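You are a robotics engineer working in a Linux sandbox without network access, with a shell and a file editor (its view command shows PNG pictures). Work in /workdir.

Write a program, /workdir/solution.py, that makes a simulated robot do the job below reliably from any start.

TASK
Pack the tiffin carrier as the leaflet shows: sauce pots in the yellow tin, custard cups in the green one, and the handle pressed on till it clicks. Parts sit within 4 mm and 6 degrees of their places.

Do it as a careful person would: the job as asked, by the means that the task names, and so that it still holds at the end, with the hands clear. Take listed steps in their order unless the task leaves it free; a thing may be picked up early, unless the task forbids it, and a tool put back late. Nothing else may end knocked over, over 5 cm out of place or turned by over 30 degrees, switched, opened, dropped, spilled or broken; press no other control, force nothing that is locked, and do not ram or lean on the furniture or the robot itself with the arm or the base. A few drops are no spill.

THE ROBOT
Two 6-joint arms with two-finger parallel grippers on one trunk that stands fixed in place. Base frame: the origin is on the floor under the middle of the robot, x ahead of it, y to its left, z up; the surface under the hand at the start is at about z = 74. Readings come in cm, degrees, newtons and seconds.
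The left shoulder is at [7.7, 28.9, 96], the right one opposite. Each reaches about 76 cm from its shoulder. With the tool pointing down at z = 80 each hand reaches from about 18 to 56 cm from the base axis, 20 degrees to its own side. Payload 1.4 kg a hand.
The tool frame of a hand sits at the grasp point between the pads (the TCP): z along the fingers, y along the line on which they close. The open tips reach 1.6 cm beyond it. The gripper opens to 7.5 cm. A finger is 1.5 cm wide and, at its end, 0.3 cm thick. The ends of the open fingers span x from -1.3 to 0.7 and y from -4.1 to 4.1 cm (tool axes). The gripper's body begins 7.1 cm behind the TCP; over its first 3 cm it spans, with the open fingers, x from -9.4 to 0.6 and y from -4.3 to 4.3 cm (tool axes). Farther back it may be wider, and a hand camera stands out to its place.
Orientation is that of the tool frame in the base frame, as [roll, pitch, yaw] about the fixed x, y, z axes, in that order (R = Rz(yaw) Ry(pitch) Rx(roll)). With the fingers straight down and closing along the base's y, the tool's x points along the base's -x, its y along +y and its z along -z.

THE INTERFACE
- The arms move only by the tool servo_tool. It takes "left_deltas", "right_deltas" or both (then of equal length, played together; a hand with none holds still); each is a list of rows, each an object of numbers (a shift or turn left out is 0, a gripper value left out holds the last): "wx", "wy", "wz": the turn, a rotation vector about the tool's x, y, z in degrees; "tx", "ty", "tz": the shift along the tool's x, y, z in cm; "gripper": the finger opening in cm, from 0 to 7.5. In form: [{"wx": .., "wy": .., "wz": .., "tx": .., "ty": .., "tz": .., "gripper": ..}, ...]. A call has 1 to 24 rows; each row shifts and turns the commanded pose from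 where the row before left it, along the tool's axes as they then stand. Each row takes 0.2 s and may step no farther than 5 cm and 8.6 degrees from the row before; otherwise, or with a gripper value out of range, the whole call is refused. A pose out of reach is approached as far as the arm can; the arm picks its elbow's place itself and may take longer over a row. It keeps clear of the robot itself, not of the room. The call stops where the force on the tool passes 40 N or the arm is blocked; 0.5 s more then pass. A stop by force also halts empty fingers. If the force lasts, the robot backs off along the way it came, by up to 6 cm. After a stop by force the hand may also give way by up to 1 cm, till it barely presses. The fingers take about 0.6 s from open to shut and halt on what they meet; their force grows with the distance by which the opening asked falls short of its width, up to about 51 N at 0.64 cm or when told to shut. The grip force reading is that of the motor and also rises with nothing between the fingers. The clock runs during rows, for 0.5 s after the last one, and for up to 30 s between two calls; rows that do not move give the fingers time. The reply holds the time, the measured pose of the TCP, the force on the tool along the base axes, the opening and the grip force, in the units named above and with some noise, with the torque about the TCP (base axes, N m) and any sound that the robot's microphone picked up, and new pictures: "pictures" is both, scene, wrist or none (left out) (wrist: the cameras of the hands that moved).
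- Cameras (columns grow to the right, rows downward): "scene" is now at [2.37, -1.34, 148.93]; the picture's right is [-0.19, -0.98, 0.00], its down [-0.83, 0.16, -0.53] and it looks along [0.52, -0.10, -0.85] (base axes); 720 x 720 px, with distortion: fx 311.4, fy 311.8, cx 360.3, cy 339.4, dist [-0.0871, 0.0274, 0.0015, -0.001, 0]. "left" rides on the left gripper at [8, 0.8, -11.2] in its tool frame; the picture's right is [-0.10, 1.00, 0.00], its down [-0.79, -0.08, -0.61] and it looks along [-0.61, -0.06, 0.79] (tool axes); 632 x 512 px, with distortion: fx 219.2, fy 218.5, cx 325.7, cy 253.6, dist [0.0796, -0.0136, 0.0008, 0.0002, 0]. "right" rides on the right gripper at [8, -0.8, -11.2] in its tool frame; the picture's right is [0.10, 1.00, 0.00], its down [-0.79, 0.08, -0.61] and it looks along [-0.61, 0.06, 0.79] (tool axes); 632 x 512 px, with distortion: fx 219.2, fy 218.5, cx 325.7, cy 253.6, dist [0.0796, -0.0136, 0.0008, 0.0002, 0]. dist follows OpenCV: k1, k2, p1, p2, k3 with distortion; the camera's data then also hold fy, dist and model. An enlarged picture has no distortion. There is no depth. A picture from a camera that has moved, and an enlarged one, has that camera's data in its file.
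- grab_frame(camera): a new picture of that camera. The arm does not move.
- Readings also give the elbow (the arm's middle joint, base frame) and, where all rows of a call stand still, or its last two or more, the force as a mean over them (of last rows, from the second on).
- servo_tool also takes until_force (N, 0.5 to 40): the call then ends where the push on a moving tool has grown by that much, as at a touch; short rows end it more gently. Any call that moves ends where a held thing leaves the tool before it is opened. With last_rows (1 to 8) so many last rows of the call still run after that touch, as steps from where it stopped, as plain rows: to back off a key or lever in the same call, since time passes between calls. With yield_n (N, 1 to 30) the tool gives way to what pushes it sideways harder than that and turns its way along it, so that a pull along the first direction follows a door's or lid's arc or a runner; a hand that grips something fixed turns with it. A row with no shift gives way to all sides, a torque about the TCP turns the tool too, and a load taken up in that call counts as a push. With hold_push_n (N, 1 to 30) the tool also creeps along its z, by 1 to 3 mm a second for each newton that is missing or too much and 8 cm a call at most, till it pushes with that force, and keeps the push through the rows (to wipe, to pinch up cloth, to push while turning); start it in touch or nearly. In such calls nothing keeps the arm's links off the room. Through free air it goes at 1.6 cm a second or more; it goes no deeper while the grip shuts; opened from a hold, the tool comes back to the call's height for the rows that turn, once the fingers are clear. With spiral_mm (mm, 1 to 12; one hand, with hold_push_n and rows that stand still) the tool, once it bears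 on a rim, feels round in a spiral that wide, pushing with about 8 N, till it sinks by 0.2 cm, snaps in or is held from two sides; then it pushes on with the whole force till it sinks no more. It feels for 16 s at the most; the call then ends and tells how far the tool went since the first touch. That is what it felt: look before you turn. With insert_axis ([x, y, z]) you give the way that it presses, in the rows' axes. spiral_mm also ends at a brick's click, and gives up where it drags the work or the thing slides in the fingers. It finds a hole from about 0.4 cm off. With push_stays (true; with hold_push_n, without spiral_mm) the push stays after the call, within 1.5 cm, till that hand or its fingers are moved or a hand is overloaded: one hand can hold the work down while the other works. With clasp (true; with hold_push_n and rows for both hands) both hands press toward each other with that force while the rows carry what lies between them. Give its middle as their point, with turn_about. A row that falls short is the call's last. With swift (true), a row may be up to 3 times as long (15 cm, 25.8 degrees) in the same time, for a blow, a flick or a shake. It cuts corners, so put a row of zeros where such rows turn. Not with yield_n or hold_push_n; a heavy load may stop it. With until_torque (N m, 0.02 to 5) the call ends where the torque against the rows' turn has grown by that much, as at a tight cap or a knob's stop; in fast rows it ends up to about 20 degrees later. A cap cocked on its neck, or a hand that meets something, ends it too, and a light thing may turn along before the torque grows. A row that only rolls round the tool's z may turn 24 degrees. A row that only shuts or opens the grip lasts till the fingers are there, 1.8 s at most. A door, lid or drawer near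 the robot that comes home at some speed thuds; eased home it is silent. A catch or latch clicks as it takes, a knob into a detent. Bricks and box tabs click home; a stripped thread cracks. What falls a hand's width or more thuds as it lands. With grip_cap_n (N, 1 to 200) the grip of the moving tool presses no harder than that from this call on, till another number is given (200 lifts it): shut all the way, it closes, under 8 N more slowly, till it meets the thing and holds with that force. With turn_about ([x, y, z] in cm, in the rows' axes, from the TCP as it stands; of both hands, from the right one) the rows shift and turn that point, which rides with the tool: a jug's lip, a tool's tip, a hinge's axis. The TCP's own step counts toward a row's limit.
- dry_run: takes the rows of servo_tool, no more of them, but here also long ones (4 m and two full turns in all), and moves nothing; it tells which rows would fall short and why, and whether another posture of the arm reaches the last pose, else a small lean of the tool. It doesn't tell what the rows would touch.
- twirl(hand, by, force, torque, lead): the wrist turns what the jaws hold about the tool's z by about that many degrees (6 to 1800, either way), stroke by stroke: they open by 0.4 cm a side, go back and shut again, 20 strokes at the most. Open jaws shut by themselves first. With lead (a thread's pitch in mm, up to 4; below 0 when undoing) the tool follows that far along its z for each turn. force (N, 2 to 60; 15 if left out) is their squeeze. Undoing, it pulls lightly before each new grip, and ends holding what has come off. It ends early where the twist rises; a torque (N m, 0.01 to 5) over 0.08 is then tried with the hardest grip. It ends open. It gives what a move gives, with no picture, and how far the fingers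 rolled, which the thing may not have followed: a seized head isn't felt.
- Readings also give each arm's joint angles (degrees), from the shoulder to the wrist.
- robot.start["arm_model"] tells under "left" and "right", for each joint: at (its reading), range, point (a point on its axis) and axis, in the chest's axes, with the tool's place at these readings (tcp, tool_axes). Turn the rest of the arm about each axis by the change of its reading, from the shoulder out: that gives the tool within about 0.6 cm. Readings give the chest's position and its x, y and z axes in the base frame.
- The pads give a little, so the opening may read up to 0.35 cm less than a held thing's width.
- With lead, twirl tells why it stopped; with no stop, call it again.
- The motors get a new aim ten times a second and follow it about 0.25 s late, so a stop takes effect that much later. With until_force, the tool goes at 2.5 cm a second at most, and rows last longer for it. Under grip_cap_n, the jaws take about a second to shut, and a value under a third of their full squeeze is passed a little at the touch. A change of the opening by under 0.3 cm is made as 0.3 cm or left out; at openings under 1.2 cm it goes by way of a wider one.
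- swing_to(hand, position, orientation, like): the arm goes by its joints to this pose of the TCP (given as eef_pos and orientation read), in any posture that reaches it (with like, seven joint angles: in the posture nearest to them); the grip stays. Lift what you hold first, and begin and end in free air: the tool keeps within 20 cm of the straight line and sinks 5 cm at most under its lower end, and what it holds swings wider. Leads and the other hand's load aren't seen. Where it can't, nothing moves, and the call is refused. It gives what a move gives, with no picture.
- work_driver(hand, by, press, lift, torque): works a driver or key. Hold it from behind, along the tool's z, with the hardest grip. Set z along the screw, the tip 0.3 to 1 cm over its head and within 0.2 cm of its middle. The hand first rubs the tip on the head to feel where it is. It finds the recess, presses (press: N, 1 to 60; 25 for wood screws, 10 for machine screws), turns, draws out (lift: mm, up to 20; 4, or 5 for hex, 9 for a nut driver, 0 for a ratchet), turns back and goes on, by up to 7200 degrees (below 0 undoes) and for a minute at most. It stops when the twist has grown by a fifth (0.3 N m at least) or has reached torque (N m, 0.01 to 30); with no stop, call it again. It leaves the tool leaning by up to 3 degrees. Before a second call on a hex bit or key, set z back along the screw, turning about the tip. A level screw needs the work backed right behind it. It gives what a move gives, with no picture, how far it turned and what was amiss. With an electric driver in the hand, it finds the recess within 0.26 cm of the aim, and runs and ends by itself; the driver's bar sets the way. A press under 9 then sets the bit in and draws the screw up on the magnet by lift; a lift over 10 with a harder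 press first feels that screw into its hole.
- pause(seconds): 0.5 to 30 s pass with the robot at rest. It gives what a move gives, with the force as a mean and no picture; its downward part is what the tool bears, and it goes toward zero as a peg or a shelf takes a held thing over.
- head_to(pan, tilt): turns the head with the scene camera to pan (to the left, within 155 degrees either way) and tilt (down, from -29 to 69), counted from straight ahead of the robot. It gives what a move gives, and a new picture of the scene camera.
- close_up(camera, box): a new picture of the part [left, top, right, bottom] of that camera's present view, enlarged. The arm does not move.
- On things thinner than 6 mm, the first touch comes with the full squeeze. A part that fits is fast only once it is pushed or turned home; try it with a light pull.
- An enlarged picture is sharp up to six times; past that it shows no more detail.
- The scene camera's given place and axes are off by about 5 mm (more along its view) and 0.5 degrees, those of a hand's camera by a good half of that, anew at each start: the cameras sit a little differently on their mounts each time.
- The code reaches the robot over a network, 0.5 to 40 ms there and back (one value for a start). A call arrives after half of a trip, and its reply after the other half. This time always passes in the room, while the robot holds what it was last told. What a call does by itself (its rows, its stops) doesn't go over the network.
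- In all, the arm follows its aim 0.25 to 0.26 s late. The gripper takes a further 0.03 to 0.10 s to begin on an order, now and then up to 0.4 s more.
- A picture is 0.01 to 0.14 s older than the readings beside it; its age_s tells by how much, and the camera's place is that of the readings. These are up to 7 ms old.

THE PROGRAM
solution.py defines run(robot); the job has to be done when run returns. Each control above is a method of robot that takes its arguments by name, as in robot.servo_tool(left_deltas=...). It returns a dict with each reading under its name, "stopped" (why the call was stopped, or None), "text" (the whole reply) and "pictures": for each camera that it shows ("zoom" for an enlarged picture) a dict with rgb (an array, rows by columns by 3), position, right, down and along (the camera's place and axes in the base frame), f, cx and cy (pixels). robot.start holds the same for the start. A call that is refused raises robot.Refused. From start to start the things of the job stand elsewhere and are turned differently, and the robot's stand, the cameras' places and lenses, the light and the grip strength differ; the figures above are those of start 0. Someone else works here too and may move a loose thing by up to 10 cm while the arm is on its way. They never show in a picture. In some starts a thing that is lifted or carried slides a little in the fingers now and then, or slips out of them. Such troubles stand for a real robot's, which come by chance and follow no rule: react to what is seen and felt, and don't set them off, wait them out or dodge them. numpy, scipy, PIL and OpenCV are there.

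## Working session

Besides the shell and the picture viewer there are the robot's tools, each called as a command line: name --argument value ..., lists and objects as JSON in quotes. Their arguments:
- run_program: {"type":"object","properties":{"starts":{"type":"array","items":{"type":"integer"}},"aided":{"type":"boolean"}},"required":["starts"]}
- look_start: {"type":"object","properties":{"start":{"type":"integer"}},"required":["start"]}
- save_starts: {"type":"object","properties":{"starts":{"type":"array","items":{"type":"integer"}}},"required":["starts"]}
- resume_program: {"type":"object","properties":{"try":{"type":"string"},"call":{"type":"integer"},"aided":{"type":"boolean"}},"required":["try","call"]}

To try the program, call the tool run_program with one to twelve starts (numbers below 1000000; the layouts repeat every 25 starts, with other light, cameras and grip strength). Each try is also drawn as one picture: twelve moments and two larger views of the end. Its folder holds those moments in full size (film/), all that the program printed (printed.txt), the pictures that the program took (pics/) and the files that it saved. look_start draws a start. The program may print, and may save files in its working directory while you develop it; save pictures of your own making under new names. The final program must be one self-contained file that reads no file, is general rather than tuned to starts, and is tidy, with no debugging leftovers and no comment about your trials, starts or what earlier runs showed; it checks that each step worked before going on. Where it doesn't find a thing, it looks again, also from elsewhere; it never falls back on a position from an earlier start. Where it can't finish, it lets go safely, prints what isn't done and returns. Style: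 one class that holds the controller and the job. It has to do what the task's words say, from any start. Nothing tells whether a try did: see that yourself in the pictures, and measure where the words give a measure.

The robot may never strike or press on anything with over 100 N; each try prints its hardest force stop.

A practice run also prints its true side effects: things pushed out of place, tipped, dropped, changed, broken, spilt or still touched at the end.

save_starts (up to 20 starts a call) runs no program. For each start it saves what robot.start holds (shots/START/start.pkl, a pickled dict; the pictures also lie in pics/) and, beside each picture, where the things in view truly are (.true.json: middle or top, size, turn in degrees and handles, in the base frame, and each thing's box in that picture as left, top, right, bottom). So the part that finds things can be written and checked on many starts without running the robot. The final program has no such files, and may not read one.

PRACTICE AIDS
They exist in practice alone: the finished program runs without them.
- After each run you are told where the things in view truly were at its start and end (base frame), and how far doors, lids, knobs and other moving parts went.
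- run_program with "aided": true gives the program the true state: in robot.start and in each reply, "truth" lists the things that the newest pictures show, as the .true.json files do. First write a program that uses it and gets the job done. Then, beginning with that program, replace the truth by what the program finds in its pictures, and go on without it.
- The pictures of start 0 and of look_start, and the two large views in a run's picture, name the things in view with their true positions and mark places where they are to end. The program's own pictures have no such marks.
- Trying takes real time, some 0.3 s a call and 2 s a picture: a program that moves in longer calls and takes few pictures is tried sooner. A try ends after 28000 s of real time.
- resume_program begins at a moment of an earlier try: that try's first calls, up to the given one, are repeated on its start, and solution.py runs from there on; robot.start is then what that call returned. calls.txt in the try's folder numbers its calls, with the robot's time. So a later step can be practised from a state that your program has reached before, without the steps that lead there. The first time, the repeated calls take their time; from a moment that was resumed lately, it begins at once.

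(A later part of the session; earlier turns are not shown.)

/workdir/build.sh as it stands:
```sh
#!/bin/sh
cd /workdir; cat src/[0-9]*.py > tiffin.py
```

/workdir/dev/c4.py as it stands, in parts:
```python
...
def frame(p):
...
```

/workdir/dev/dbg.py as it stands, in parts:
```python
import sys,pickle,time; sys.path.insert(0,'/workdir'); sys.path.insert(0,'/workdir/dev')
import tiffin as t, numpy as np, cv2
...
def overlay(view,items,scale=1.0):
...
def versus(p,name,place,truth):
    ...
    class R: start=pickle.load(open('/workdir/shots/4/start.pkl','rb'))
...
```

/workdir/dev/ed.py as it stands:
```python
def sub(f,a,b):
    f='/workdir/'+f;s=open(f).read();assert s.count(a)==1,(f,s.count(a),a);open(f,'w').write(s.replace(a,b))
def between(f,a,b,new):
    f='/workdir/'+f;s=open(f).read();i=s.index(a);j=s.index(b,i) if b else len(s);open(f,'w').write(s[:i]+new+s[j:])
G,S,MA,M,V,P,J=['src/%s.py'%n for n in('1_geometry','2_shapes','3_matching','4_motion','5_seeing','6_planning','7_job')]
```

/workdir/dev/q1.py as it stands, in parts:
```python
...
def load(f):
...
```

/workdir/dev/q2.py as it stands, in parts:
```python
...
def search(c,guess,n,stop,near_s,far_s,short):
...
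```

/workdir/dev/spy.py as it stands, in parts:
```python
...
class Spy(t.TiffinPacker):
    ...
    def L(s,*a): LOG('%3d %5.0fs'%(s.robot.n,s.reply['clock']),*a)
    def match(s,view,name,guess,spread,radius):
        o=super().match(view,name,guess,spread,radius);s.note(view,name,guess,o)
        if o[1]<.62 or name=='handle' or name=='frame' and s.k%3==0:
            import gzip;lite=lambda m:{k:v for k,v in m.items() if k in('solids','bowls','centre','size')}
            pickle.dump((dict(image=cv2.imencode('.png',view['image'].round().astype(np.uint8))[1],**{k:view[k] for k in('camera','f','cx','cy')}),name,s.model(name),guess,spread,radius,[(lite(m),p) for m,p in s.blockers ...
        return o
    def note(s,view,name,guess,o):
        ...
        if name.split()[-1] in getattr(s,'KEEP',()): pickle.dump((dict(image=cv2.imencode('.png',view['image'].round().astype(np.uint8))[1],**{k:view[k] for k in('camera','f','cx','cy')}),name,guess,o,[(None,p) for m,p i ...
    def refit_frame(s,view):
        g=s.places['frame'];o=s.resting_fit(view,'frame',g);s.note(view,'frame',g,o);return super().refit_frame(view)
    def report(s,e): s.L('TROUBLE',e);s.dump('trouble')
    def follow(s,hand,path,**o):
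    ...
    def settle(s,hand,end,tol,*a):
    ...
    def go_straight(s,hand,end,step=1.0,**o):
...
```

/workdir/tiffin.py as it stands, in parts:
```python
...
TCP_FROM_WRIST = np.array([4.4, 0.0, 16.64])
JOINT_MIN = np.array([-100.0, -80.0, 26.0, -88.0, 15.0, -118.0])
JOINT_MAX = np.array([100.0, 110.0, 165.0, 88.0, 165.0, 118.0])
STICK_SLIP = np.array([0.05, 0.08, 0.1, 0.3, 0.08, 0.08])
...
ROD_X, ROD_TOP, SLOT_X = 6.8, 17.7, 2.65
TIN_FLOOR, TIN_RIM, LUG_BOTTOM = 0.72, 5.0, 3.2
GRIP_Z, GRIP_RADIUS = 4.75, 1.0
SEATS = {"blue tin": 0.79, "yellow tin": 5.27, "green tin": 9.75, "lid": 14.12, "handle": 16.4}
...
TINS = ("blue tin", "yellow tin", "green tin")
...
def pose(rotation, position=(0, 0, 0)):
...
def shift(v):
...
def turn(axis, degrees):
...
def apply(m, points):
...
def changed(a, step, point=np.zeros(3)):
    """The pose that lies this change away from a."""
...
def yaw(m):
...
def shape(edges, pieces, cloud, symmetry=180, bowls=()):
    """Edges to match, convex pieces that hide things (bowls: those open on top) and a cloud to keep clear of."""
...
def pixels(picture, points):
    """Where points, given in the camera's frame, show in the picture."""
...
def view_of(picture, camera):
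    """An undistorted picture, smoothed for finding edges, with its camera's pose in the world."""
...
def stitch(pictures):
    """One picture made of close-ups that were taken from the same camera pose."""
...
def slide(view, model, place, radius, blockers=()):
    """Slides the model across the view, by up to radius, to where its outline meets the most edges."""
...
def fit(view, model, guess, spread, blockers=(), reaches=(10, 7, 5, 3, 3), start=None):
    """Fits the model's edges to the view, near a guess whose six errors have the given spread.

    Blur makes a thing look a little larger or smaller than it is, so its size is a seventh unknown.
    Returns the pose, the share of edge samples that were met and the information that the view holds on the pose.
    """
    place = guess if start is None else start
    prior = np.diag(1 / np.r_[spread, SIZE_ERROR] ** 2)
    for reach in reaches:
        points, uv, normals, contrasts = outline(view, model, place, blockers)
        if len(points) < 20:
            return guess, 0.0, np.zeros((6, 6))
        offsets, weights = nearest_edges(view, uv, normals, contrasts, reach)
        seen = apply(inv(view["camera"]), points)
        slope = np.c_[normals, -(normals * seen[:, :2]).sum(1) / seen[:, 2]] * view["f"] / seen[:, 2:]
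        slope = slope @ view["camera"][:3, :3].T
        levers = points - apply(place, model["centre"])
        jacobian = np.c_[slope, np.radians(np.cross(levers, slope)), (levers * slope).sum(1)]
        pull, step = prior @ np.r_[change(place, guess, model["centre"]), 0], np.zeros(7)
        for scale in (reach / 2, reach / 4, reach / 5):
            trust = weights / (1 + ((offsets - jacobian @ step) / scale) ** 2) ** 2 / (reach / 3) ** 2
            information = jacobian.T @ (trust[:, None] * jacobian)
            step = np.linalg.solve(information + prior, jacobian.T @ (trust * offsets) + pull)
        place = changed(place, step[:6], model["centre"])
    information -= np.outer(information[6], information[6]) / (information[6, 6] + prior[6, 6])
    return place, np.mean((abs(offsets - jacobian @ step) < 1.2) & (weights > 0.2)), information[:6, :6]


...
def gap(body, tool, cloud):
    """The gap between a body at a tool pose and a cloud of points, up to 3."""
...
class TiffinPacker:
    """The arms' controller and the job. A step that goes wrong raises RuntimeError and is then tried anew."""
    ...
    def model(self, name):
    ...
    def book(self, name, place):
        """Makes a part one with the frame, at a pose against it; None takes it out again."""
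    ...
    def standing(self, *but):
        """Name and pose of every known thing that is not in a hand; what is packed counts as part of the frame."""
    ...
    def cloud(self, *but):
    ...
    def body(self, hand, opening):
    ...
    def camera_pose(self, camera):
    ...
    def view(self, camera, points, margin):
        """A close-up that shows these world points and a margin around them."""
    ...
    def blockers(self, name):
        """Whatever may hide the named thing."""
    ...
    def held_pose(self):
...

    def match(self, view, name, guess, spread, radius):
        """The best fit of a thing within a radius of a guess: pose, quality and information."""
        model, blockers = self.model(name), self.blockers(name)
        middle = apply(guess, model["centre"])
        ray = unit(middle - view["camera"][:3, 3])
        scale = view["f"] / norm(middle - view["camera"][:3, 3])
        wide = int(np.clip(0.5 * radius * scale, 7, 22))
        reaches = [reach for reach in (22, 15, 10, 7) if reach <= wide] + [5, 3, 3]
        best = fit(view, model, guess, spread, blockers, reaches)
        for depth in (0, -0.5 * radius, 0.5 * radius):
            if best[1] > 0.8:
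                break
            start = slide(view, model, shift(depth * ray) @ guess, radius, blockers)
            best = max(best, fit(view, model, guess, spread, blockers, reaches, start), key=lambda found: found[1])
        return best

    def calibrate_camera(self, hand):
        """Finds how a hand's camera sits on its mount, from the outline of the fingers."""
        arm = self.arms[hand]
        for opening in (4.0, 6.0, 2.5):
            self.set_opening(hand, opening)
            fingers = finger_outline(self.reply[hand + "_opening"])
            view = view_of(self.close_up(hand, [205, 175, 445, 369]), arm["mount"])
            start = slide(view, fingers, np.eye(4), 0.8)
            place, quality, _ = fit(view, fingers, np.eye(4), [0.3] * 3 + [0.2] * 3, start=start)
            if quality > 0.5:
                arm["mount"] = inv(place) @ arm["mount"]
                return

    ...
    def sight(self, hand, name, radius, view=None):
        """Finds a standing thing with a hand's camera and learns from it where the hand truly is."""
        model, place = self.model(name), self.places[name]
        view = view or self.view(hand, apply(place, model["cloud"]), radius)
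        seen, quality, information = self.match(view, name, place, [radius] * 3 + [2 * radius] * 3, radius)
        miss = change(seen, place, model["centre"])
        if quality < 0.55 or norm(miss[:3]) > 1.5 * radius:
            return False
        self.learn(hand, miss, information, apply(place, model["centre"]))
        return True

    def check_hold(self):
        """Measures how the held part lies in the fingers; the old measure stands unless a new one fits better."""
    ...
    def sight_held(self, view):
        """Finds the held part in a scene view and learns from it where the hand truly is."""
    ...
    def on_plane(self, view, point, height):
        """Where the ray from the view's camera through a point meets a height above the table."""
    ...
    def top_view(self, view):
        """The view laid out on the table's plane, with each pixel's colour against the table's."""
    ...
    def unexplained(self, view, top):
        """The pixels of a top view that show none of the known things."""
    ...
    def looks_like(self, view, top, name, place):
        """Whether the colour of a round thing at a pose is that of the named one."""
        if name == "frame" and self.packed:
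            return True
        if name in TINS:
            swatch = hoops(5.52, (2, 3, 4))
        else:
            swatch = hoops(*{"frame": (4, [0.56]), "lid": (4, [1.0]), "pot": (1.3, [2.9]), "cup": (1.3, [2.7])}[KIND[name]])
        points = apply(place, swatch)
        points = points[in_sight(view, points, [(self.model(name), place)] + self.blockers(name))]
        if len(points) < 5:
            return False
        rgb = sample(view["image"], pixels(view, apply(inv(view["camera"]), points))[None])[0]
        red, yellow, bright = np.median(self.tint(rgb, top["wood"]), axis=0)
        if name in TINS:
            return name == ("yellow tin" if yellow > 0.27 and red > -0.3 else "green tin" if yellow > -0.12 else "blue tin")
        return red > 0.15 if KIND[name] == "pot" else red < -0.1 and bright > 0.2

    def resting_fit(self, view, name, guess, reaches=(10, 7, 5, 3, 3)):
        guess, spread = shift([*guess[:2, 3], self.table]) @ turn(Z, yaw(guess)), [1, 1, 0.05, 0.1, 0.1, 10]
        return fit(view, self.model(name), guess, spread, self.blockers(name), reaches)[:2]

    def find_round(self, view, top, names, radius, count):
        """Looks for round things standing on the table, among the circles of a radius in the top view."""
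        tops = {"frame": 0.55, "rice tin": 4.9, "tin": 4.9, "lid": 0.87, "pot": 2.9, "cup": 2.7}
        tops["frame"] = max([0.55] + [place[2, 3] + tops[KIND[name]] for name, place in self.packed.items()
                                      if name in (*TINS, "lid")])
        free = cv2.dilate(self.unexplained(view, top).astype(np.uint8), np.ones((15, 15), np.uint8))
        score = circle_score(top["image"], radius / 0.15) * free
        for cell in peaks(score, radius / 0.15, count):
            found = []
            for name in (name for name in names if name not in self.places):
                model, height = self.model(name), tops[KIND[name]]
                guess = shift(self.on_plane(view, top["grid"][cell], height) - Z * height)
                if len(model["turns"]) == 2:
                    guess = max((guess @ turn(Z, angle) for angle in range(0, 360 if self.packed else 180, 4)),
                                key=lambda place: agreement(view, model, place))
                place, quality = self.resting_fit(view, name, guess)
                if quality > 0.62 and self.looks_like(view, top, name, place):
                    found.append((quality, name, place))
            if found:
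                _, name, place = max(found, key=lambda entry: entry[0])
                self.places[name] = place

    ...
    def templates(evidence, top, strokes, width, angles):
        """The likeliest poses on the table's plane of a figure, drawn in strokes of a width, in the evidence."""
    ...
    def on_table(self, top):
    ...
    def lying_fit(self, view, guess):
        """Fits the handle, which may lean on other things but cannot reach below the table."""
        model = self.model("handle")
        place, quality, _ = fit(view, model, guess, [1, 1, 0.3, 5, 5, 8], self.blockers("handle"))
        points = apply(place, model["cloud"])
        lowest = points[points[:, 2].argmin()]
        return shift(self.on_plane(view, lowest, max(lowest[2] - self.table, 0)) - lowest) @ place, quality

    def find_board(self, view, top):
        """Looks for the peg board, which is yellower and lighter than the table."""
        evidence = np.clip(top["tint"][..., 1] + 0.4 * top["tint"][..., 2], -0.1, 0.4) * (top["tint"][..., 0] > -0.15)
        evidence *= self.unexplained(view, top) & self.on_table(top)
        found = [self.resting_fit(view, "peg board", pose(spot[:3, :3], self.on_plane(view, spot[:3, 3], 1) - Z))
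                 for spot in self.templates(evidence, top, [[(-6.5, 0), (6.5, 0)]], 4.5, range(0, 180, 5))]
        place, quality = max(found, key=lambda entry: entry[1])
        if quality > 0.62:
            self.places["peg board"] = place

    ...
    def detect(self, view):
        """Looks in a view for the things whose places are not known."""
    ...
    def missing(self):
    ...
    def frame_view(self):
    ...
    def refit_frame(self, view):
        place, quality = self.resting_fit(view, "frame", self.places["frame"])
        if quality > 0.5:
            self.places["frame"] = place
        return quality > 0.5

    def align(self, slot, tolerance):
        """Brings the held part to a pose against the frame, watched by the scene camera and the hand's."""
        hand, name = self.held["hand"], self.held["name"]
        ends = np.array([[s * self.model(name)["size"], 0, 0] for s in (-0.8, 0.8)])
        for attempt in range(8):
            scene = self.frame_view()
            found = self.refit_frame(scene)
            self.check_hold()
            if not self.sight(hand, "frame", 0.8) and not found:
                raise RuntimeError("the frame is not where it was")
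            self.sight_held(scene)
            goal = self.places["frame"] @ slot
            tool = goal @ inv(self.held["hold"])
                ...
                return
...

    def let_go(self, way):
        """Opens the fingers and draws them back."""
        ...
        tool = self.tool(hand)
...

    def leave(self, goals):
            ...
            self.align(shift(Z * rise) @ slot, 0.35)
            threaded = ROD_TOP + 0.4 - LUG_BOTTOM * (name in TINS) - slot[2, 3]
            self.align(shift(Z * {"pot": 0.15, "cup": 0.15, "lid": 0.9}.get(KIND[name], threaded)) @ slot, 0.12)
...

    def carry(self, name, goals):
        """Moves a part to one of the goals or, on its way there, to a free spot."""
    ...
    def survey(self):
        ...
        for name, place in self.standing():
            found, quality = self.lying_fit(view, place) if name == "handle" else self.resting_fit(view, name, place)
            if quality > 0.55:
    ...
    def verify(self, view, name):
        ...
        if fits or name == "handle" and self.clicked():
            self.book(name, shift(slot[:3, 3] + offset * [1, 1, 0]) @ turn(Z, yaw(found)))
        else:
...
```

```bash
cd /workdir; cp -r src src_bak026; cat > /tmp/e1.py <<'EOF'
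import sys; sys.path.insert(0,'/workdir/dev')
from ed import *
sub(MA,'''    return place, np.mean((abs(offsets - jacobian @ step) < 1.2) & (weights > 0.2)), information[:6, :6]
''','''    met = (abs(offsets - jacobian @ step) < 1.2) & (weights > 0.2)
    return place, met.sum() / max(len(met), 45), information[:6, :6]


def best_fit(view, model, guess, spread, radius, blockers=(), tries=20):
    """The best of several fits that start at various poses within a radius of the guess."""
    scale = view["f"] / norm(apply(guess, model["centre"]) - view["camera"][:3, 3])
    reaches = [reach for reach in (22, 15, 10) if reach <= 0.5 * radius * scale] + [7, 5, 3, 3]
    best, scatter = fit(view, model, guess, spread, blockers, reaches), np.random.default_rng(0)
    for attempt in range(tries):
        if best[1] > 0.75:
            break
        around, share, slack = (best[0], 0.2, 0.4) if attempt % 2 else (guess, 0.5 if attempt else 0, 1)
        start = changed(around, scatter.normal(0, np.multiply(spread, share)), model["centre"])
        if attempt % 4 < 2:
            start = slide(view, model, start, slack * radius, blockers)
        best = max(best, fit(view, model, guess, spread, blockers, reaches, start), key=lambda found: found[1])
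    return best
''')
between(V,'''        model, blockers = self.model(name), self.blockers(name)
        middle = apply(guess''','''    def calibrate_camera''','''        return best_fit(view, self.model(name), guess, spread, radius, self.blockers(name))

''')
EOF
python3 /tmp/e1.py; ./build.sh
cat > dev/q3.py <<'EOF'
# quality reached when the thing is absent (guess moved away), and when present
from q1 import *
fs=sorted(glob.glob('runs/026*/m*.pkz'))[int(sys.argv[1])::9];rng=np.random.default_rng(2)
import collections;R=collections.defaultdict(list)
for f in fs:
    c=load(f);cam='scene' if c['view']['camera'][2,3]>140 else 'hand'
    b=best_fit(c['view'],c['model'],c['guess'],c['spread'],c['radius'],c['bl'])
    a=rng.uniform(0,6.28);d=c['radius']*2.5+1.5
    g=shift(c['view']['camera'][:3,:3]@[d*np.cos(a),d*np.sin(a),0])@c['guess']
    w=best_fit(c['view'],c['model'],g,c['spread'],c['radius'],c['bl'])
    R[cam,c['name'].split()[-1]].append((round(c['o'][1],2),round(b[1],2),round(w[1],2),round(norm((w[0]-b[0])[:3,3]),1)))
for k,v in sorted(R.items()): print(k,' '.join('%.2f>%.2f/%.2f(%.0f)'%x for x in v))
EOF
cd /workdir; (python3 dev/q3.py 0 > /tmp/a0.txt &  python3 dev/q3.py 4 > /tmp/a1.txt; wait); cat /tmp/a0.txt /tmp/a1.txt
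```

```text
('hand', 'cup') 0.61>0.60/0.29(5) 0.61>0.62/0.13(3) 0.57>0.57/0.17(4)
('hand', 'frame') 0.87>0.86/0.38(3) 0.54>0.56/0.29(2) 0.76>0.75/0.22(3) 0.77>0.76/0.16(4) 0.66>0.68/0.12(4) 0.55>0.58/0.17(4) 0.55>0.59/0.20(3) 0.59>0.61/0.21(4) 0.53>0.70/0.12(3) 0.89>0.89/0.05(4) 0.65>0.65/0.23(4) 0.54>0.55/0.24(2) 0.80>0.80/0.17(3) 0.60>0.58/0.18(3) 0.64>0.59/0.18(4) 0.67>0.67/0.20(2) 0.84>0.84/0.09(4) 0.70>0.72/0.18(4) 0.88>0.88/0.17(4) 0.63>0.63/0.16(2) 0.60>0.60/0.15(3)
('hand', 'handle') 0.80>0.79/0.14(5) 0.71>0.73/0.55(6) 0.72>0.73/0.27(4) 0.74>0.75/0.21(3) 0.60>0.62/0.26(4) 0.67>0.73/0.27(5) 0.66>0.70/0.32(3) 0.66>0.66/0.72(4) 0.65>0.67/0.21(2) 0.75>0.75/0.36(4) 0.70>0.70/0.35(3) 0.77>0.77/0.59(7)
('hand', 'pot') 0.57>0.62/0.00(4)
('scene', 'cup') 0.00>0.41/0.00(5) 0.00>0.33/0.45(6)
('scene', 'handle') 0.80>0.80/0.24(3) 0.76>0.76/0.17(3)
('scene', 'pot') 0.26>0.32/0.23(4) 0.22>0.28/0.23(4) 0.00>0.00/0.00(4) 0.00>0.35/0.22(2)
('hand', 'cup') 0.48>0.53/0.00(4) 0.60>0.61/0.24(5)
('hand', 'frame') 0.83>0.75/0.20(3) 0.63>0.64/0.36(2) 0.77>0.77/0.29(2) 0.74>0.74/0.18(2) 0.74>0.74/0.23(2) 0.75>0.76/0.20(3) 0.55>0.60/0.20(3) 0.86>0.85/0.06(9) 0.71>0.71/0.19(3) 0.58>0.59/0.19(3) 0.63>0.62/0.22(4) 0.18>0.17/0.14(2) 0.27>0.61/0.09(2) 0.66>0.65/0.16(4) 0.71>0.72/0.15(3) 0.61>0.62/0.13(3)
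('hand', 'handle') 0.70>0.70/0.20(5) 0.70>0.69/0.26(4) 0.67>0.67/0.18(5) 0.77>0.77/0.26(4) 0.78>0.78/0.25(4) 0.53>0.55/0.17(6) 0.58>0.59/0.12(3) 0.73>0.73/0.24(3) 0.73>0.74/0.38(5)
('hand', 'pot') 0.46>0.73/0.00(8) 0.57>0.51/0.18(4)
('scene', 'cup') 0.20>0.22/0.21(4) 0.00>0.00/0.31(4) 0.00>0.38/0.11(4) 0.13>0.15/0.12(4)
('scene', 'handle') 0.76>0.76/0.22(4) 0.72>0.72/0.18(3) 0.74>0.74/0.27(3) 0.22>0.22/0.26(12) 0.69>0.70/0.17(3) 0.72>0.69/0.23(4) 0.68>0.67/0.13(4)
('scene', 'pot') 0.00>0.16/0.38(4) 0.00>0.31/0.00(5) 0.00>0.38/0.24(4) 0.27>0.28/0.34(3)
```

```bash
cd /workdir; cat > dev/l1.py <<'EOF'
import sys,re,glob,collections,numpy as np
R=collections.defaultdict(list)
for f in sorted(glob.glob('runs/%s_start*/log.txt'%sys.argv[1])):
    cur=None
    for l in open(f):
        m=re.search(r' PLAN (.*?) (left|right) ',l)
        if m: cur=m.group(1).split()[-1]+(' '+m.group(1).split()[0] if 'tin' in m.group(1) else '')
        m=re.search(r'fit#\d+ (hand|scene) (.*?) q([\d.]+)',l)
        if m and cur: R[cur,m.group(1),'frame' if m.group(2)=='frame' else 'own' if cur.split()[0] in m.group(2) else 'other'].append(float(m.group(3)))
for k,v in sorted(R.items()):
    if k[2]!='other': print(k,len(v),np.percentile(v,[5,25,50,75]).round(2),'<.5: %.2f'%np.mean(np.array(v)<.5))
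EOF
python3 dev/l1.py 026
```

```text
('cup', 'hand', 'frame') 72 [0.56 0.63 0.69 0.74] <.5: 0.01
('cup', 'hand', 'own') 143 [0.61 0.78 0.85 0.87] <.5: 0.01
('cup', 'scene', 'frame') 105 [0.22 0.5  0.64 0.78] <.5: 0.25
('cup', 'scene', 'own') 104 [0.   0.13 0.78 0.83] <.5: 0.36
('frame', 'hand', 'frame') 26 [0.82 0.84 0.86 0.88] <.5: 0.00
('handle', 'hand', 'frame') 39 [0.26 0.55 0.62 0.69] <.5: 0.18
('handle', 'hand', 'own') 95 [0.58 0.66 0.71 0.73] <.5: 0.01
('handle', 'scene', 'frame') 56 [0.61 0.64 0.68 0.7 ] <.5: 0.02
('handle', 'scene', 'own') 51 [0.63 0.69 0.74 0.76] <.5: 0.04
('lid', 'hand', 'frame') 28 [0.55 0.59 0.7  0.73] <.5: 0.04
('lid', 'hand', 'own') 44 [0.68 0.74 0.85 0.88] <.5: 0.00
('lid', 'scene', 'frame') 37 [0.51 0.59 0.75 0.78] <.5: 0.05
('lid', 'scene', 'own') 32 [0.7  0.74 0.76 0.79] <.5: 0.00
('pot', 'hand', 'frame') 56 [0.6  0.66 0.72 0.76] <.5: 0.02
('pot', 'hand', 'own') 130 [0.55 0.67 0.77 0.88] <.5: 0.04
('pot', 'scene', 'frame') 87 [0.6  0.75 0.78 0.8 ] <.5: 0.01
('pot', 'scene', 'own') 96 [0.   0.   0.69 0.89] <.5: 0.46
('tin blue', 'hand', 'frame') 32 [0.76 0.81 0.84 0.87] <.5: 0.00
('tin blue', 'hand', 'own') 62 [0.73 0.8  0.86 0.88] <.5: 0.02
('tin blue', 'scene', 'frame') 38 [0.64 0.79 0.83 0.87] <.5: 0.00
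('tin blue', 'scene', 'own') 38 [0.   0.84 0.9  0.93] <.5: 0.11
('tin green', 'hand', 'frame') 30 [0.55 0.6  0.68 0.74] <.5: 0.00
('tin green', 'hand', 'own') 29 [0.8  0.83 0.86 0.88] <.5: 0.00
('tin green', 'scene', 'frame') 37 [0.22 0.66 0.73 0.78] <.5: 0.16
('tin green', 'scene', 'own') 37 [0.84 0.88 0.9  0.92] <.5: 0.00
('tin yellow', 'hand', 'frame') 34 [0.55 0.66 0.7  0.73] <.5: 0.03
('tin yellow', 'hand', 'own') 77 [0.64 0.8  0.84 0.87] <.5: 0.01
('tin yellow', 'scene', 'frame') 51 [0.56 0.66 0.74 0.8 ] <.5: 0.02
('tin yellow', 'scene', 'own') 51 [0.86 0.88 0.91 0.94] <.5: 0.00
```

```bash
cd /workdir; cat > /tmp/e2.py <<'EOF'
import sys; sys.path.insert(0,'/workdir/dev')
from ed import *
sub(G,'''JOINT_MIN = np.array([-100.0, -80.0, 26.0, -88.0, 15.0, -118.0])
JOINT_MAX = np.array([100.0, 110.0, 165.0, 88.0, 165.0, 118.0])''','''JOINT_MIN = np.array([-100.0, -80.0, 26.0, -87.0, 15.0, -118.0])
JOINT_MAX = np.array([100.0, 110.0, 165.0, 87.0, 165.0, 118.0])''')
sub(G,'''TIN_FLOOR, TIN_RIM, LUG_BOTTOM = 0.72, 5.0, 3.2''','''TIN_FLOOR, TIN_RIM, LUG_BOTTOM, LUG_PLAY = 0.72, 5.0, 3.2, 0.15''')
sub(V,'''    def match(self, view, name, guess, spread, radius):
        """The best fit of a thing within a radius of a guess: pose, quality and information."""
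        return best_fit(view, self.model(name), guess, spread, radius, self.blockers(name))
''','''    def match(self, view, name, guess, spread, radius, tries=20):
        """The best fit of a thing within a radius of a guess: pose, quality and information."""
        return best_fit(view, self.model(name), guess, spread, radius, self.blockers(name), tries)
''')
sub(MA,'blockers=(), tries=20):','blockers, tries):')
sub(V,'if quality < 0.55 or norm(miss[:3]) > 1.5 * radius:','if quality < 0.5 or norm(miss[:3]) > 1.5 * radius:')
between(V,'    def resting_fit','    def find_round','''    def resting_fit(self, view, name, guess, tries):
        """Fits a thing that stands on the table."""
        guess, spread = shift([*guess[:2, 3], self.table]) @ turn(Z, yaw(guess)), [1, 1, 0.05, 0.1, 0.1, 10]
        return self.match(view, name, guess, spread, 1.0, tries)[:2]

''')
sub(V,'place, quality = self.resting_fit(view, name, guess)','place, quality = self.resting_fit(view, name, guess, 1)')
sub(V,'self.on_plane(view, spot[:3, 3], 1) - Z))','self.on_plane(view, spot[:3, 3], 1) - Z), 4)')
sub(V,'''        place, quality, _ = fit(view, model, guess, [1, 1, 0.3, 5, 5, 8], self.blockers("handle"))''','''        place, quality, _ = self.match(view, "handle", guess, [1, 1, 0.3, 5, 5, 8], 1.0, 8)''')
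sub(J,'self.resting_fit(view, "frame", self.places["frame"])','self.resting_fit(view, "frame", self.places["frame"], 8)')
sub(J,'else self.resting_fit(view, name, place)','else self.resting_fit(view, name, place, 4)')
between(J,'    def align(','    def let_go','''    def locate(self):
        """Measures the held part against the frame with two cameras; returns whether the hand's one saw the frame."""
        hand, scene = self.held["hand"], self.frame_view()
        found = self.refit_frame(scene)
        self.check_hold()
        sighted = self.sight(hand, "frame", 0.8) or found and self.sight(hand, "frame", 2.0)
        if not (sighted or found):
            raise RuntimeError("the frame is not where it was")
        self.sight_held(scene)
        return sighted

    def misses(self, slot):
        """The ways from both ends of the held part to where they are at a pose against the frame."""
        ends = np.outer((-0.8, 0.8), self.model(self.held["name"])["size"] * X)
        return apply(self.places["frame"] @ slot, ends) - apply(self.held_pose(), ends)

    def align(self, slot, tolerance):
        """Brings the held part to a pose against the frame."""
        hand, name = self.held["hand"], self.held["name"]
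        for attempt in range(8):
            sure = self.locate() or name not in SEATS
            tool = self.places["frame"] @ slot @ inv(self.held["hold"])
            if gap(self.body(hand, self.arms[hand]["opening"]), tool, self.cloud()) < -0.2:
                raise RuntimeError(f"the {name} has slid too far in the fingers")
            if sure and norm(self.misses(slot) * [1, 1, 0.5], axis=1).max() < tolerance * (1 + attempt / 6):
                return
            self.settle(hand, tool, 0.7 * tolerance)
        raise RuntimeError(f"the {name} does not come into line with its place")

    def sink(self, goal):
        """Lowers the held part to a pose, and on by as much as friction has held the arm back."""
        hand = self.held["hand"]
        self.go_straight(hand, goal @ inv(self.held["hold"]), 0.4)
        short = (self.held_pose() - goal)[2, 3]
        if short > 0.25:
            self.go_straight(hand, shift(-short * Z) @ self.tool(hand), 0.4)

    def thread(self, slot):
        """Starts a held tin or the handle on the rods' tips; where it catches, lifts it and aims anew."""
        hand, name = self.held["hand"], self.held["name"]
        height = ROD_TOP + 0.4 - LUG_BOTTOM * (name in TINS) - slot[2, 3]
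        started = shift(Z * max(height - 2, 0.1)) @ slot
        for _ in range(3):
            self.align(shift(Z * height) @ slot, 0.12)
            self.sink(self.places["frame"] @ started)
            self.locate()
            misses = self.misses(started)
            if norm(misses[:, :2], axis=1).max() < 0.55 and misses[:, 2].min() > -0.75:
                return
            self.go_straight(hand, shift(Z * (2.5 + misses[:, 2].max())) @ self.tool(hand), 0.5)
        raise RuntimeError(f"the {name} does not go onto the rods")

''')
between(J,'''            threaded = ROD_TOP''','''    def carry(''','''            if name in (*TINS, "handle"):
                self.thread(slot)
            else:
                self.align(shift(Z * (0.9 if name == "lid" else 0.15)) @ slot, 0.12)
            if name in (*TINS, "lid"):
                self.sink(self.places["frame"] @ slot)
            self.daring = 0.0
        else:
            with contextlib.suppress(RuntimeError):
                self.check_hold()
            self.settle(hand, shift(Z * 0.8) @ goal @ inv(self.held["hold"]), 0.25)
            self.sink(goal)
        self.let_go(way)

''')
sub(J,'''            self.book(name, shift(slot[:3, 3] + offset * [1, 1, 0]) @ turn(Z, yaw(found)))''','''            if name in TINS:
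                self.book(name, shift(np.clip(offset, -LUG_PLAY, LUG_PLAY) * [1, 1, 0]) @ slot)
            else:
                self.book(name, shift(slot[:3, 3] + offset * [1, 1, 0]) @ turn(Z, yaw(found)))''')
sub('dev/spy.py','''    def match(s,view,name,guess,spread,radius):
        o=super().match(view,name,guess,spread,radius);s.note(view,name,guess,o)
        if o[1]<.62 or name=='handle' or name=='frame' and s.k%3==0:''','''    def match(s,view,name,guess,spread,radius,tries=20):
        o=super().match(view,name,guess,spread,radius,tries)
        if tries<20 and view['image'].shape[1]>900: return o
        s.note(view,name,guess,o)
        if o[1]<.55:''')
between('dev/spy.py','    def refit_frame','    def report','''    def misses(s,slot):
        o=super().misses(slot);s.L('  MISS',o[0].round(2),o[1].round(2),'z %.1f'%slot[2,3]);return o
''')
EOF
python3 /tmp/e2.py; ./build.sh; ls dev; sed -n 1,30p dev/d1.py 2>/dev/null
```

```text
__pycache__
base.py
bundle.py
c1.py
c2.py
c3.py
c4.py
dbg.py
ed.py
h1.py
h2.py
id1.py
id2.py
k1.py
k2.py
k3.py
k4.py
kin0.py
l1.py
m1.py
m2.py
q1.py
q2.py
q3.py
resume.py
spy.py
t1.py
t2.py
t3.py
t4.py
t5.py
v1.py
v2.py
v3.py
vis.py
w1.py
w2.py
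```

```bash
cd /workdir; for f in v3 w1 w2 t5; do echo "## $f"; cat dev/$f.py | head -30; done; ls runs/026_start4 | grep -v "^[fms][0-9]"; ls runs/026_start4/pics | head -12; head -12 runs/026_start4/calls.txt | cut -c1-160
```

```text
## v3
import sys; sys.path.insert(0,'/workdir/dev')
from vis import *
log=pickle.load(open('runs/009_start2/log.pkl','rb'))
ims=[]
for h,g,r,z in log:
    im=(255*(z['rgb']/255.)**0.6).astype(np.uint8).copy();P=pose_of(r,h);print(h,r[h+'_opening'],z['f'],z['cx'],z['cy'],describe(inv(P)@cam_pose(z)))
    for s in (-1,1):
        for x,zz in ((0,0),(0,1.6),(.6,1.6),(-1.4,0),(-3.5,-2),(.6,-2),(.6,-4)):
            u,v=project(z,apply(P,np.array([x,s*r[h+'_opening']/2,zz])));cv2.circle(im,(int(u),int(v)),2,(255,0,0),-1)
    ims.append(im)
sheet(ims,width=1300)
## w1
from dbg import *
from tiffin import *
import glob
def probe(f,prev):
    p,_=state(f);_,(name,goals)=state(prev)
    hand=p.held['hand'];grasp=dict(p.held['grasp'],tool=inv(p.held['hold']));way=p.options(hand,name,goals,{0:grasp}).get(0)
    end=shift(Z*p.rise(name,way['place']))@way['place']@grasp['tool'];start=p.tool(hand)
    print(name,'start',start[:3,3].round(1),p.joints(hand,start).round(0),'end',end[:3,3].round(1),p.joints(hand,end).round(0))
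    print({n:w[:3,3].round(1).tolist() for n,w in p.places.items()})
    cloud=p.cloud();pieces=hand_pieces(hand,p.arms[hand]['opening'])+[apply(p.held['hold'],x) for x in p.model(name)['pieces']];body=body_of(pieces)
    room=lambda tool:min(gap(body,tool,cloud),*p.room_gaps(body,tool))
    g=lambda path:None if path is None else round(min(room(p.tool(hand,q)) for q in path),1)
    U=[(h,p.raised(hand,start,h)) for h in (0,4,8,13,19)];D=[(h,p.raised(hand,end,h)) for h in (0,4,8,13,19)]
    print('ups',[(h,None if v is None else (v[:3,3].round(0).tolist(),g(p.line(hand,start,v,1.5)))) for h,v in U])
    print('downs',[(h,None if v is None else (v[:3,3].round(0).tolist(),g(p.line(hand,v,end,1.5)))) for h,v in D])
    for h,u in U:
        if u is not None: print(h,[g(p.sweep(hand,u,d)) for _,d in D if d is not None])
    return p,hand,end
if __name__=='__main__':
  probe('runs/025_start2/s644_trouble.pkz','runs/025_start2/s632_handle.pkz')
  probe('runs/025_start5/s450_trouble.pkz','runs/025_start5/s435_second_cup.pkz')
  probe('runs/025_start5/s472_trouble.pkz','runs/025_start5/s461_second_cup.pkz')
## w2
from dbg import *
from tiffin import *
import glob,re
for d in sorted(glob.glob(sys.argv[1])):
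  for l in open(d+'/log.txt'):
    if 'slid too far' not in l: continue
    n=int(l.split()[0]);p,_=state(d+'/s%03d_trouble.pkz'%n);hand,name=p.held['hand'],p.held['name'];g=p.actual_grasp();hp=p.held_pose()
    slot=min(p.slots(name),key=lambda s:norm((p.places['frame']@s-hp)[:2,3]));F=p.places['frame']
    slot=min((slot@turn(Z,a) for a in p.model(name)['turns']),key=lambda s:norm(change(F@s,hp)[3:]))
    z=(inv(F)@hp)[2,3]-slot[2,3];goal=F@shift(Z*z)@slot;tool=goal@g['tool'];rise=p.rise(name,goal)
    print(d[-7:],n,name,'above %.1f rise %.1f'%(z,rise),'hold',change(p.held['grasp']['tool'],g['tool']).round(1),'strain',[round(p.strain(hand,shift(Z*k)@tool),1) for k in(-.5,0,rise)],'gap %.2f'%gap(p.body(hand,g['width']+g['play']),tool,p.cloud()),p.read_joints(hand).round(0))
## t5
from dbg import *
import glob
class R: pass
ims=[]
for f in sorted(glob.glob('runs/011_start*/log.pkl')):
    r,zs=pickle.load(open(f,'rb'));i=int(f.split('start')[1].split('/')[0])
    R.start=pickle.load(open(f'shots/{i}/start.pkl','rb'));p=t.TiffinPacker(R);p.reply=r;p.lenses['scene']=r['pictures']['scene']
    v=t.view_of(t.stitch(zs),p.camera_pose('scene'));top=p.top_view(v);p.find_room(v,top)
    im=top['image'].clip(0,255).astype(np.uint8).copy();c=((p.table_edge-[16,-80])/.15).astype(int)
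    im[c[0]]=(255,0,255);im[:,c[1]]=(255,0,255);print(i,p.table_edge)
    ims.append(im[::-1,::-1])
sheet(ims,width=1900)
calls.txt
film
film.png
log.txt
moves.pkl
pics
printed.txt
solution.py
000_left.json
000_left.png
000_right.json
000_right.png
000_scene.json
000_scene.png
001_scene.json
001_scene.png
005_zoom.json
005_zoom.png
006_zoom.json
006_zoom.png
1 1.1 s head_to
2 4.5 s servo_tool
3 8.0 s servo_tool
4 8.0 s close_up
5 8.0 s close_up
6 10.0 s close_up
7 10.0 s close_up
8 10.1 s close_up
9 10.1 s close_up
10 10.1 s close_up
11 10.2 s close_up
12 12.1 s close_up
```

```bash
cd /workdir; cat > dev/d1.py <<'EOF'
# detection on saved table views
from dbg import *
import glob
class R: pass
for f in sorted(glob.glob('runs/011_start*/log.pkl'))[int(sys.argv[1])::2]:
    r,zs=pickle.load(open(f,'rb'));i=int(f.split('start')[1].split('/')[0])
    R.start=pickle.load(open(f'shots/{i}/start.pkl','rb'));p=t.TiffinPacker(R);p.reply=r;p.lenses['scene']=r['pictures']['scene']
    v=t.view_of(t.stitch(zs),p.camera_pose('scene'));t0=time.time();p.detect(v);t1=time.time()-t0
    truth=r.get('truth') or R.start.get('truth')
    print(i,'%.0fs'%t1,'missing',p.missing(),'|',' '.join(versus(p,n,w,truth).replace('first ','').replace('second ','') for n,w in p.standing()).replace('  ',' '),flush=True)
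EOF
(python3 dev/d1.py 0 > /tmp/a0.txt 2>&1 &  python3 dev/d1.py 1 > /tmp/a1.txt 2>&1; wait); cat /tmp/a0.txt /tmp/a1.txt | sed 's/  */ /g; s/\[ /[/g' | cut -c1-330
```

```text
1 2s missing [] | lid [-0.9 -0.3 0. ] yellow tin [-0.8 -0.4 0.2] -0 frame [-0.7 -0.4 0.1] -0 green tin [-0.8 -0.3 0.3] -0 blue tin [-0.8 -0.3 0.2] -0 cup [-0.8 -0.4 0.1] cup [-0.7 -0.4 0.1] pot [-0.9 -0.4 0. ] pot [-0.9 -0.5 0. ] handle [-0.8 -0.3 0. ] -0 peg board [51.2 -38.5 75.2] -
2 2s missing [] | lid [0.5 0.1 0. ] blue tin [0.8 -0.2 0.2] -1 green tin [0.7 0.3 0.2] -1 yellow tin [0.5 -0.2 0.2] 0 frame [0.8 -0.1 0. ] 0 cup [0.5 0.1 0.1] cup [0.6 0.5 0. ] pot [0.7 -0.5 0. ] pot [0.6 -0.4 0. ] handle [0.1 0.6 0.5] -0 peg board [0.6 0.2 0. ] 90
4 2s missing [] | lid [-0.2 -0.3 0. ] green tin [-0.3 -0.1 0.2] -0 yellow tin [-0.2 -0.1 0.3] -0 frame [-0.1 -0.2 0.1] -1 blue tin [-0.1 -0.1 0.3] -0 cup [-0.4 0. 0.1] cup [-0.4 0. 0.1] pot [-0. -0.2 0. ] pot [-0.1 -0.2 0. ] handle [-0.5 -0. 0.1] 1 peg board [60.5 -43.4 75.1] -
10 2s missing ['peg board'] | lid [-0.3 0.4 -0. ] frame [0.1 -0.1 0. ] -0 green tin [-0. 0.2 0.2] 0 blue tin [0.1 -0.4 0.2] -0 yellow tin [0.1 -0.4 0.2] -1 cup [-0. 0. 0.] cup [-0.1 0.7 0. ] pot [0.1 -0.2 0. ] pot [-0.2 -0.1 0. ] handle [-0.2 -0. -0.2] 1
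3 2s missing [] | lid [0. -0.1 0. ] frame [0. -0.1 0.1] -0 yellow tin [-0.1 -0.1 0.3] 0 blue tin [-0.1 -0.1 0.2] 0 green tin [-0.1 0.1 0.3] 0 cup [-0. 0. 0.1] cup [0. -0.1 0.1] pot [-0.1 -0.2 0. ] pot [-0.1 -0.2 0. ] handle [-0. 0. 0.1] 0 peg board [57.1 -46.1 75.2] -
7 2s missing [] | lid [0.1 -0.3 0. ] yellow tin [-0.3 -0.2 0.3] -0 blue tin [-0.2 -0.2 0.3] 1 frame [0.2 -0.2 0.1] 0 green tin [0. -0.3 0.3] -0 cup [0.2 -0.3 0.1] cup [0.2 -0.4 0.1] pot [-0.2 -0.3 0. ] pot [-0.3 -0.3 0. ] handle [-0.1 -0. 0.5] 0 peg board [62.9 -39.3 75.2] -
```

```bash
cd /workdir; cat > /tmp/d2.py <<'EOF'
import sys; sys.path.insert(0,'/workdir/dev')
from dbg import *
from tiffin import *
class R: pass
r,zs=pickle.load(open('runs/011_start10/log.pkl','rb'))
R.start=pickle.load(open(f'shots/10/start.pkl','rb'));p=t.TiffinPacker(R);p.reply=r;p.lenses['scene']=r['pictures']['scene']
v=t.view_of(t.stitch(zs),p.camera_pose('scene'));p.detect(v);top=p.top_view(v)
evidence = np.clip(top["tint"][..., 1] + 0.4 * top["tint"][..., 2], -0.1, 0.4) * (top["tint"][..., 0] > -0.15)
evidence *= p.unexplained(v, top) & p.on_table(top)
items=[]
for spot in p.templates(evidence, top, [[(-6.5, 0), (6.5, 0)]], 4.5, range(0, 180, 5)):
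    g=pose(spot[:3, :3], p.on_plane(v, spot[:3, 3], 1) - Z)
    pl,q=p.resting_fit(v,'peg board',g,4);print(g[:3,3].round(1),yaw(g),pl[:3,3].round(1),round(yaw(pl)),q);items.append((p.model('peg board'),pl,p.blockers('peg board'),(255,0,255)))
im=overlay(v,items)
c=pixels(v,apply(inv(v['camera']),p.places['handle'][None,:3,3]))[0].astype(int)
cv2.imwrite('/tmp/m.png',cv2.resize(im[max(c[1]-120,0):c[1]+120,max(c[0]-160,0):c[0]+160,::-1],None,fx=2,fy=2))
EOF
python3 /tmp/d2.py
```

```text
[49.6 48.9 74. ] 0.0 [50.2 48.9 74. ] 0 0.6
[33.9 48.9 74. ] 0.0 [33.9 49.1 74. ] -1 0.3854166666666667
[43.3 48.9 74. ] 0.0 [42.8 48.3 74. ] 0 0.4270833333333333
[62.  49.2 74. ] 0.0 [61.9 49.1 74. ] 0 0.4270833333333333
```

View /tmp/m.png

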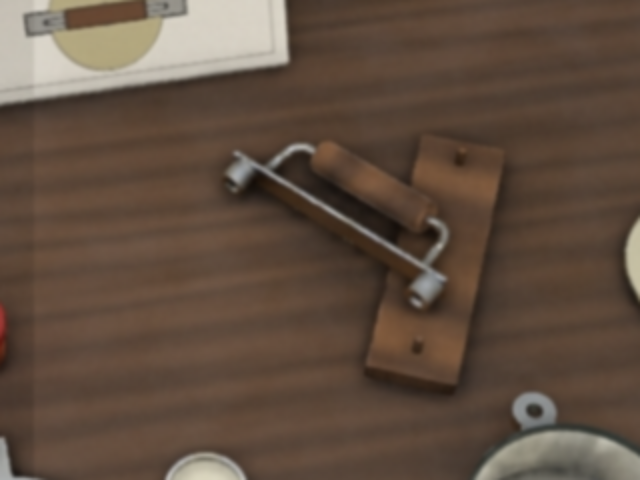

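```bash
cd /workdir; cat > /tmp/e3.py <<'EOF'
import sys; sys.path.insert(0,'/workdir/dev')
from ed import *
sub(V,'''        evidence *= self.unexplained(view, top) & self.on_table(top)
''','''        evidence *= self.unexplained(view, top) & self.on_table(top) & (top["grid"][..., 1] < 40)
''')
EOF
python3 /tmp/e3.py; ./build.sh; python3 dev/d1.py 0 | grep -o "^[0-9]* .s missing [^|]*\|peg board.*"
```

```text
1 2s missing [] 
peg board [ 51.2 -38.5 75.2] -
2 2s missing [] 
peg board [0.6 0.2 0. ] 90
4 2s missing [] 
peg board [ 60.5 -43.4 75.1] -
```

run_program --starts '[4,31,35,37]' --aided true

```text
start 4: the program ran to its end; ended at 939 s after 499 calls; force stops 0; side effects: none; picture: runs/027_start4/film.png
truly, at the start (base frame, cm): carrier frame middle [46.9, -10.3, 82.8], turned -89.0 degrees; blue tin middle [37.0, 9.6, 76.5], turned 168.0 degrees; yellow tin middle [31.2, -10.1, 76.5], turned 78.0 degrees; green tin middle [39.0, -29.0, 76.5], turned -90.0 degrees; sauce pot middle [54.9, 8.6, 75.4], turned -6.0 degrees; sauce pot middle [51.4, 20.6, 75.4], turned -91.0 degrees; custard cup middle [33.6, -42.6, 75.3], turned 132.0 degrees; custard cup middle [35.3, -50.8, 75.3], turned -77.0 degrees; cream lid middle [62.8, -10.5, 75.6], turned -23.0 degrees; carrier handle middle [61.2, -37.5, 75.7], turned -45.0 degrees; peg board middle [60.8, -43.3, 75.1], turned -114.0 degrees
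truly, at the end (base frame, cm): carrier frame middle [45.7, -10.2, 82.8], turned -64.0 degrees; blue tin middle [45.8, -10.3, 77.3], turned 116.0 degrees; yellow tin middle [45.8, -10.3, 81.8], turned 116.0 degrees; green tin middle [39.0, -29.0, 76.5], turned -90.0 degrees; sauce pot middle [47.1, -12.7, 81.4], turned 5.0 degrees; sauce pot middle [38.0, -5.7, 75.4], turned -180.0 degrees; custard cup middle [33.6, -42.6, 75.3], turned 132.0 degrees; custard cup middle [35.3, -50.8, 75.3], turned -77.0 degrees; cream lid middle [62.8, -10.5, 75.6], turned -23.0 degrees; carrier handle middle [61.2, -37.5, 75.7], turned -45.0 degrees
Not done: second pot, green tin, first cup, second cup, lid, handle
packed 3

start 31: the program ran to its end; ended at 879 s after 642 calls; force stops 0; side effects: none; picture: runs/027_start31/film.png
truly, at the start (base frame, cm): carrier frame middle [42.2, -13.6, 82.8], turned -8.0 degrees; blue tin middle [41.0, 1.5, 76.5], turned 0.0 degrees; yellow tin middle [46.6, 20.4, 76.5], turned 82.0 degrees; green tin middle [37.4, -38.0, 76.5], turned -45.0 degrees; sauce pot middle [35.2, 19.9, 75.4], turned -103.0 degrees; sauce pot middle [54.9, -0.1, 75.4], turned 14.0 degrees; custard cup middle [65.5, -54.3, 75.3], turned -115.0 degrees; custard cup middle [60.4, -28.2, 75.3], turned -12.0 degrees; cream lid middle [61.8, -14.3, 75.6], turned 127.0 degrees; carrier handle middle [42.9, -60.8, 74.9], turned -154.0 degrees; peg board middle [57.0, -46.0, 75.1], turned -90.0 degrees
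truly, at the end (base frame, cm): carrier frame middle [44.4, -13.7, 82.8], turned -68.0 degrees; blue tin middle [44.6, -13.7, 77.3], turned 112.0 degrees; yellow tin middle [44.6, -13.7, 81.8], turned -68.0 degrees; green tin middle [44.5, -13.7, 86.3], turned -68.0 degrees; sauce pot middle [45.6, -16.2, 81.4], turned -125.0 degrees; sauce pot middle [43.5, -11.1, 81.4], turned -114.0 degrees; custard cup middle [45.5, -16.3, 85.8], turned 101.0 degrees; cream lid middle [44.4, -13.7, 89.7], turned 133.0 degrees; carrier handle middle [44.4, -13.7, 93.2], turned 112.0 degrees
The tiffin carrier is packed.
packed 9

start 35: the program ran to its end; ended at 674 s after 547 calls; force stops 0; side effects: none; picture: runs/027_start35/film.png
truly, at the start (base frame, cm): carrier frame middle [38.3, 0.5, 82.8], turned 1.0 degrees; blue tin middle [32.8, 24.9, 76.5], turned 15.0 degrees; yellow tin middle [53.6, 37.2, 76.5], turned 76.0 degrees; green tin middle [33.3, -27.0, 76.5], turned 178.0 degrees; sauce pot middle [29.1, 10.6, 75.4], turned 179.0 degrees; sauce pot middle [52.3, 0.5, 75.4], turned 172.0 degrees; custard cup middle [39.8, -10.0, 75.3], turned 97.0 degrees; custard cup middle [28.1, -52.0, 75.3], turned 151.0 degrees; cream lid middle [48.8, -42.0, 75.6], turned -77.0 degrees; carrier handle middle [56.5, -22.1, 75.8], turned 36.0 degrees; peg board middle [52.8, -26.3, 75.1], turned -117.0 degrees
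truly, at the end (base frame, cm): carrier frame middle [37.5, 0.5, 82.8], turned -46.0 degrees; blue tin middle [37.6, 0.5, 77.3], turned -46.0 degrees; yellow tin middle [37.6, 0.4, 81.8], turned -46.0 degrees; green tin middle [37.6, 0.5, 86.3], turned 134.0 degrees; sauce pot middle [39.5, -1.5, 81.4], turned -122.0 degrees; sauce pot middle [35.9, 2.4, 81.4], turned 156.0 degrees; custard cup middle [35.8, 2.4, 85.8], turned 81.0 degrees; cream lid middle [37.7, 0.4, 89.7], turned -9.0 degrees; carrier handle middle [37.5, 0.5, 93.2], turned 134.0 degrees
The tiffin carrier is packed.
packed 9

start 37: the program ran to its end; ended at 747 s after 612 calls; force stops 0; side effects: none; picture: runs/027_start37/film.png
truly, at the start (base frame, cm): carrier frame middle [44.8, -3.4, 82.8], turned -158.0 degrees; blue tin middle [37.7, 31.6, 76.5], turned -72.0 degrees; yellow tin middle [36.6, 13.8, 76.5], turned 179.0 degrees; green tin middle [44.1, -41.5, 76.5], turned -91.0 degrees; sauce pot middle [56.5, 14.5, 75.4], turned -168.0 degrees; sauce pot middle [64.2, 34.1, 75.4], turned 143.0 degrees; custard cup middle [51.9, -18.7, 75.3], turned -154.0 degrees; custard cup middle [35.5, -21.0, 75.3], turned -153.0 degrees; cream lid middle [63.1, -17.5, 75.6], turned 174.0 degrees; carrier handle middle [63.1, -42.1, 75.9], turned -142.0 degrees; peg board middle [61.2, -35.5, 75.1], turned -125.0 degrees
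truly, at the end (base frame, cm): carrier frame middle [38.3, -1.0, 82.8], turned -47.0 degrees; blue tin middle [38.4, -1.1, 77.3], turned -47.0 degrees; yellow tin middle [38.4, -1.0, 81.8], turned 132.0 degrees; green tin middle [38.4, -1.0, 86.3], turned -48.0 degrees; sauce pot middle [40.5, -3.1, 81.4], turned 145.0 degrees; sauce pot middle [36.7, 1.0, 81.4], turned 52.0 degrees; custard cup middle [40.2, -3.0, 85.8], turned -111.0 degrees; cream lid middle [38.5, -1.0, 89.7], turned -159.0 degrees; carrier handle middle [38.3, -1.0, 93.2], turned 132.0 degrees
The tiffin carrier is packed.
packed 9
```

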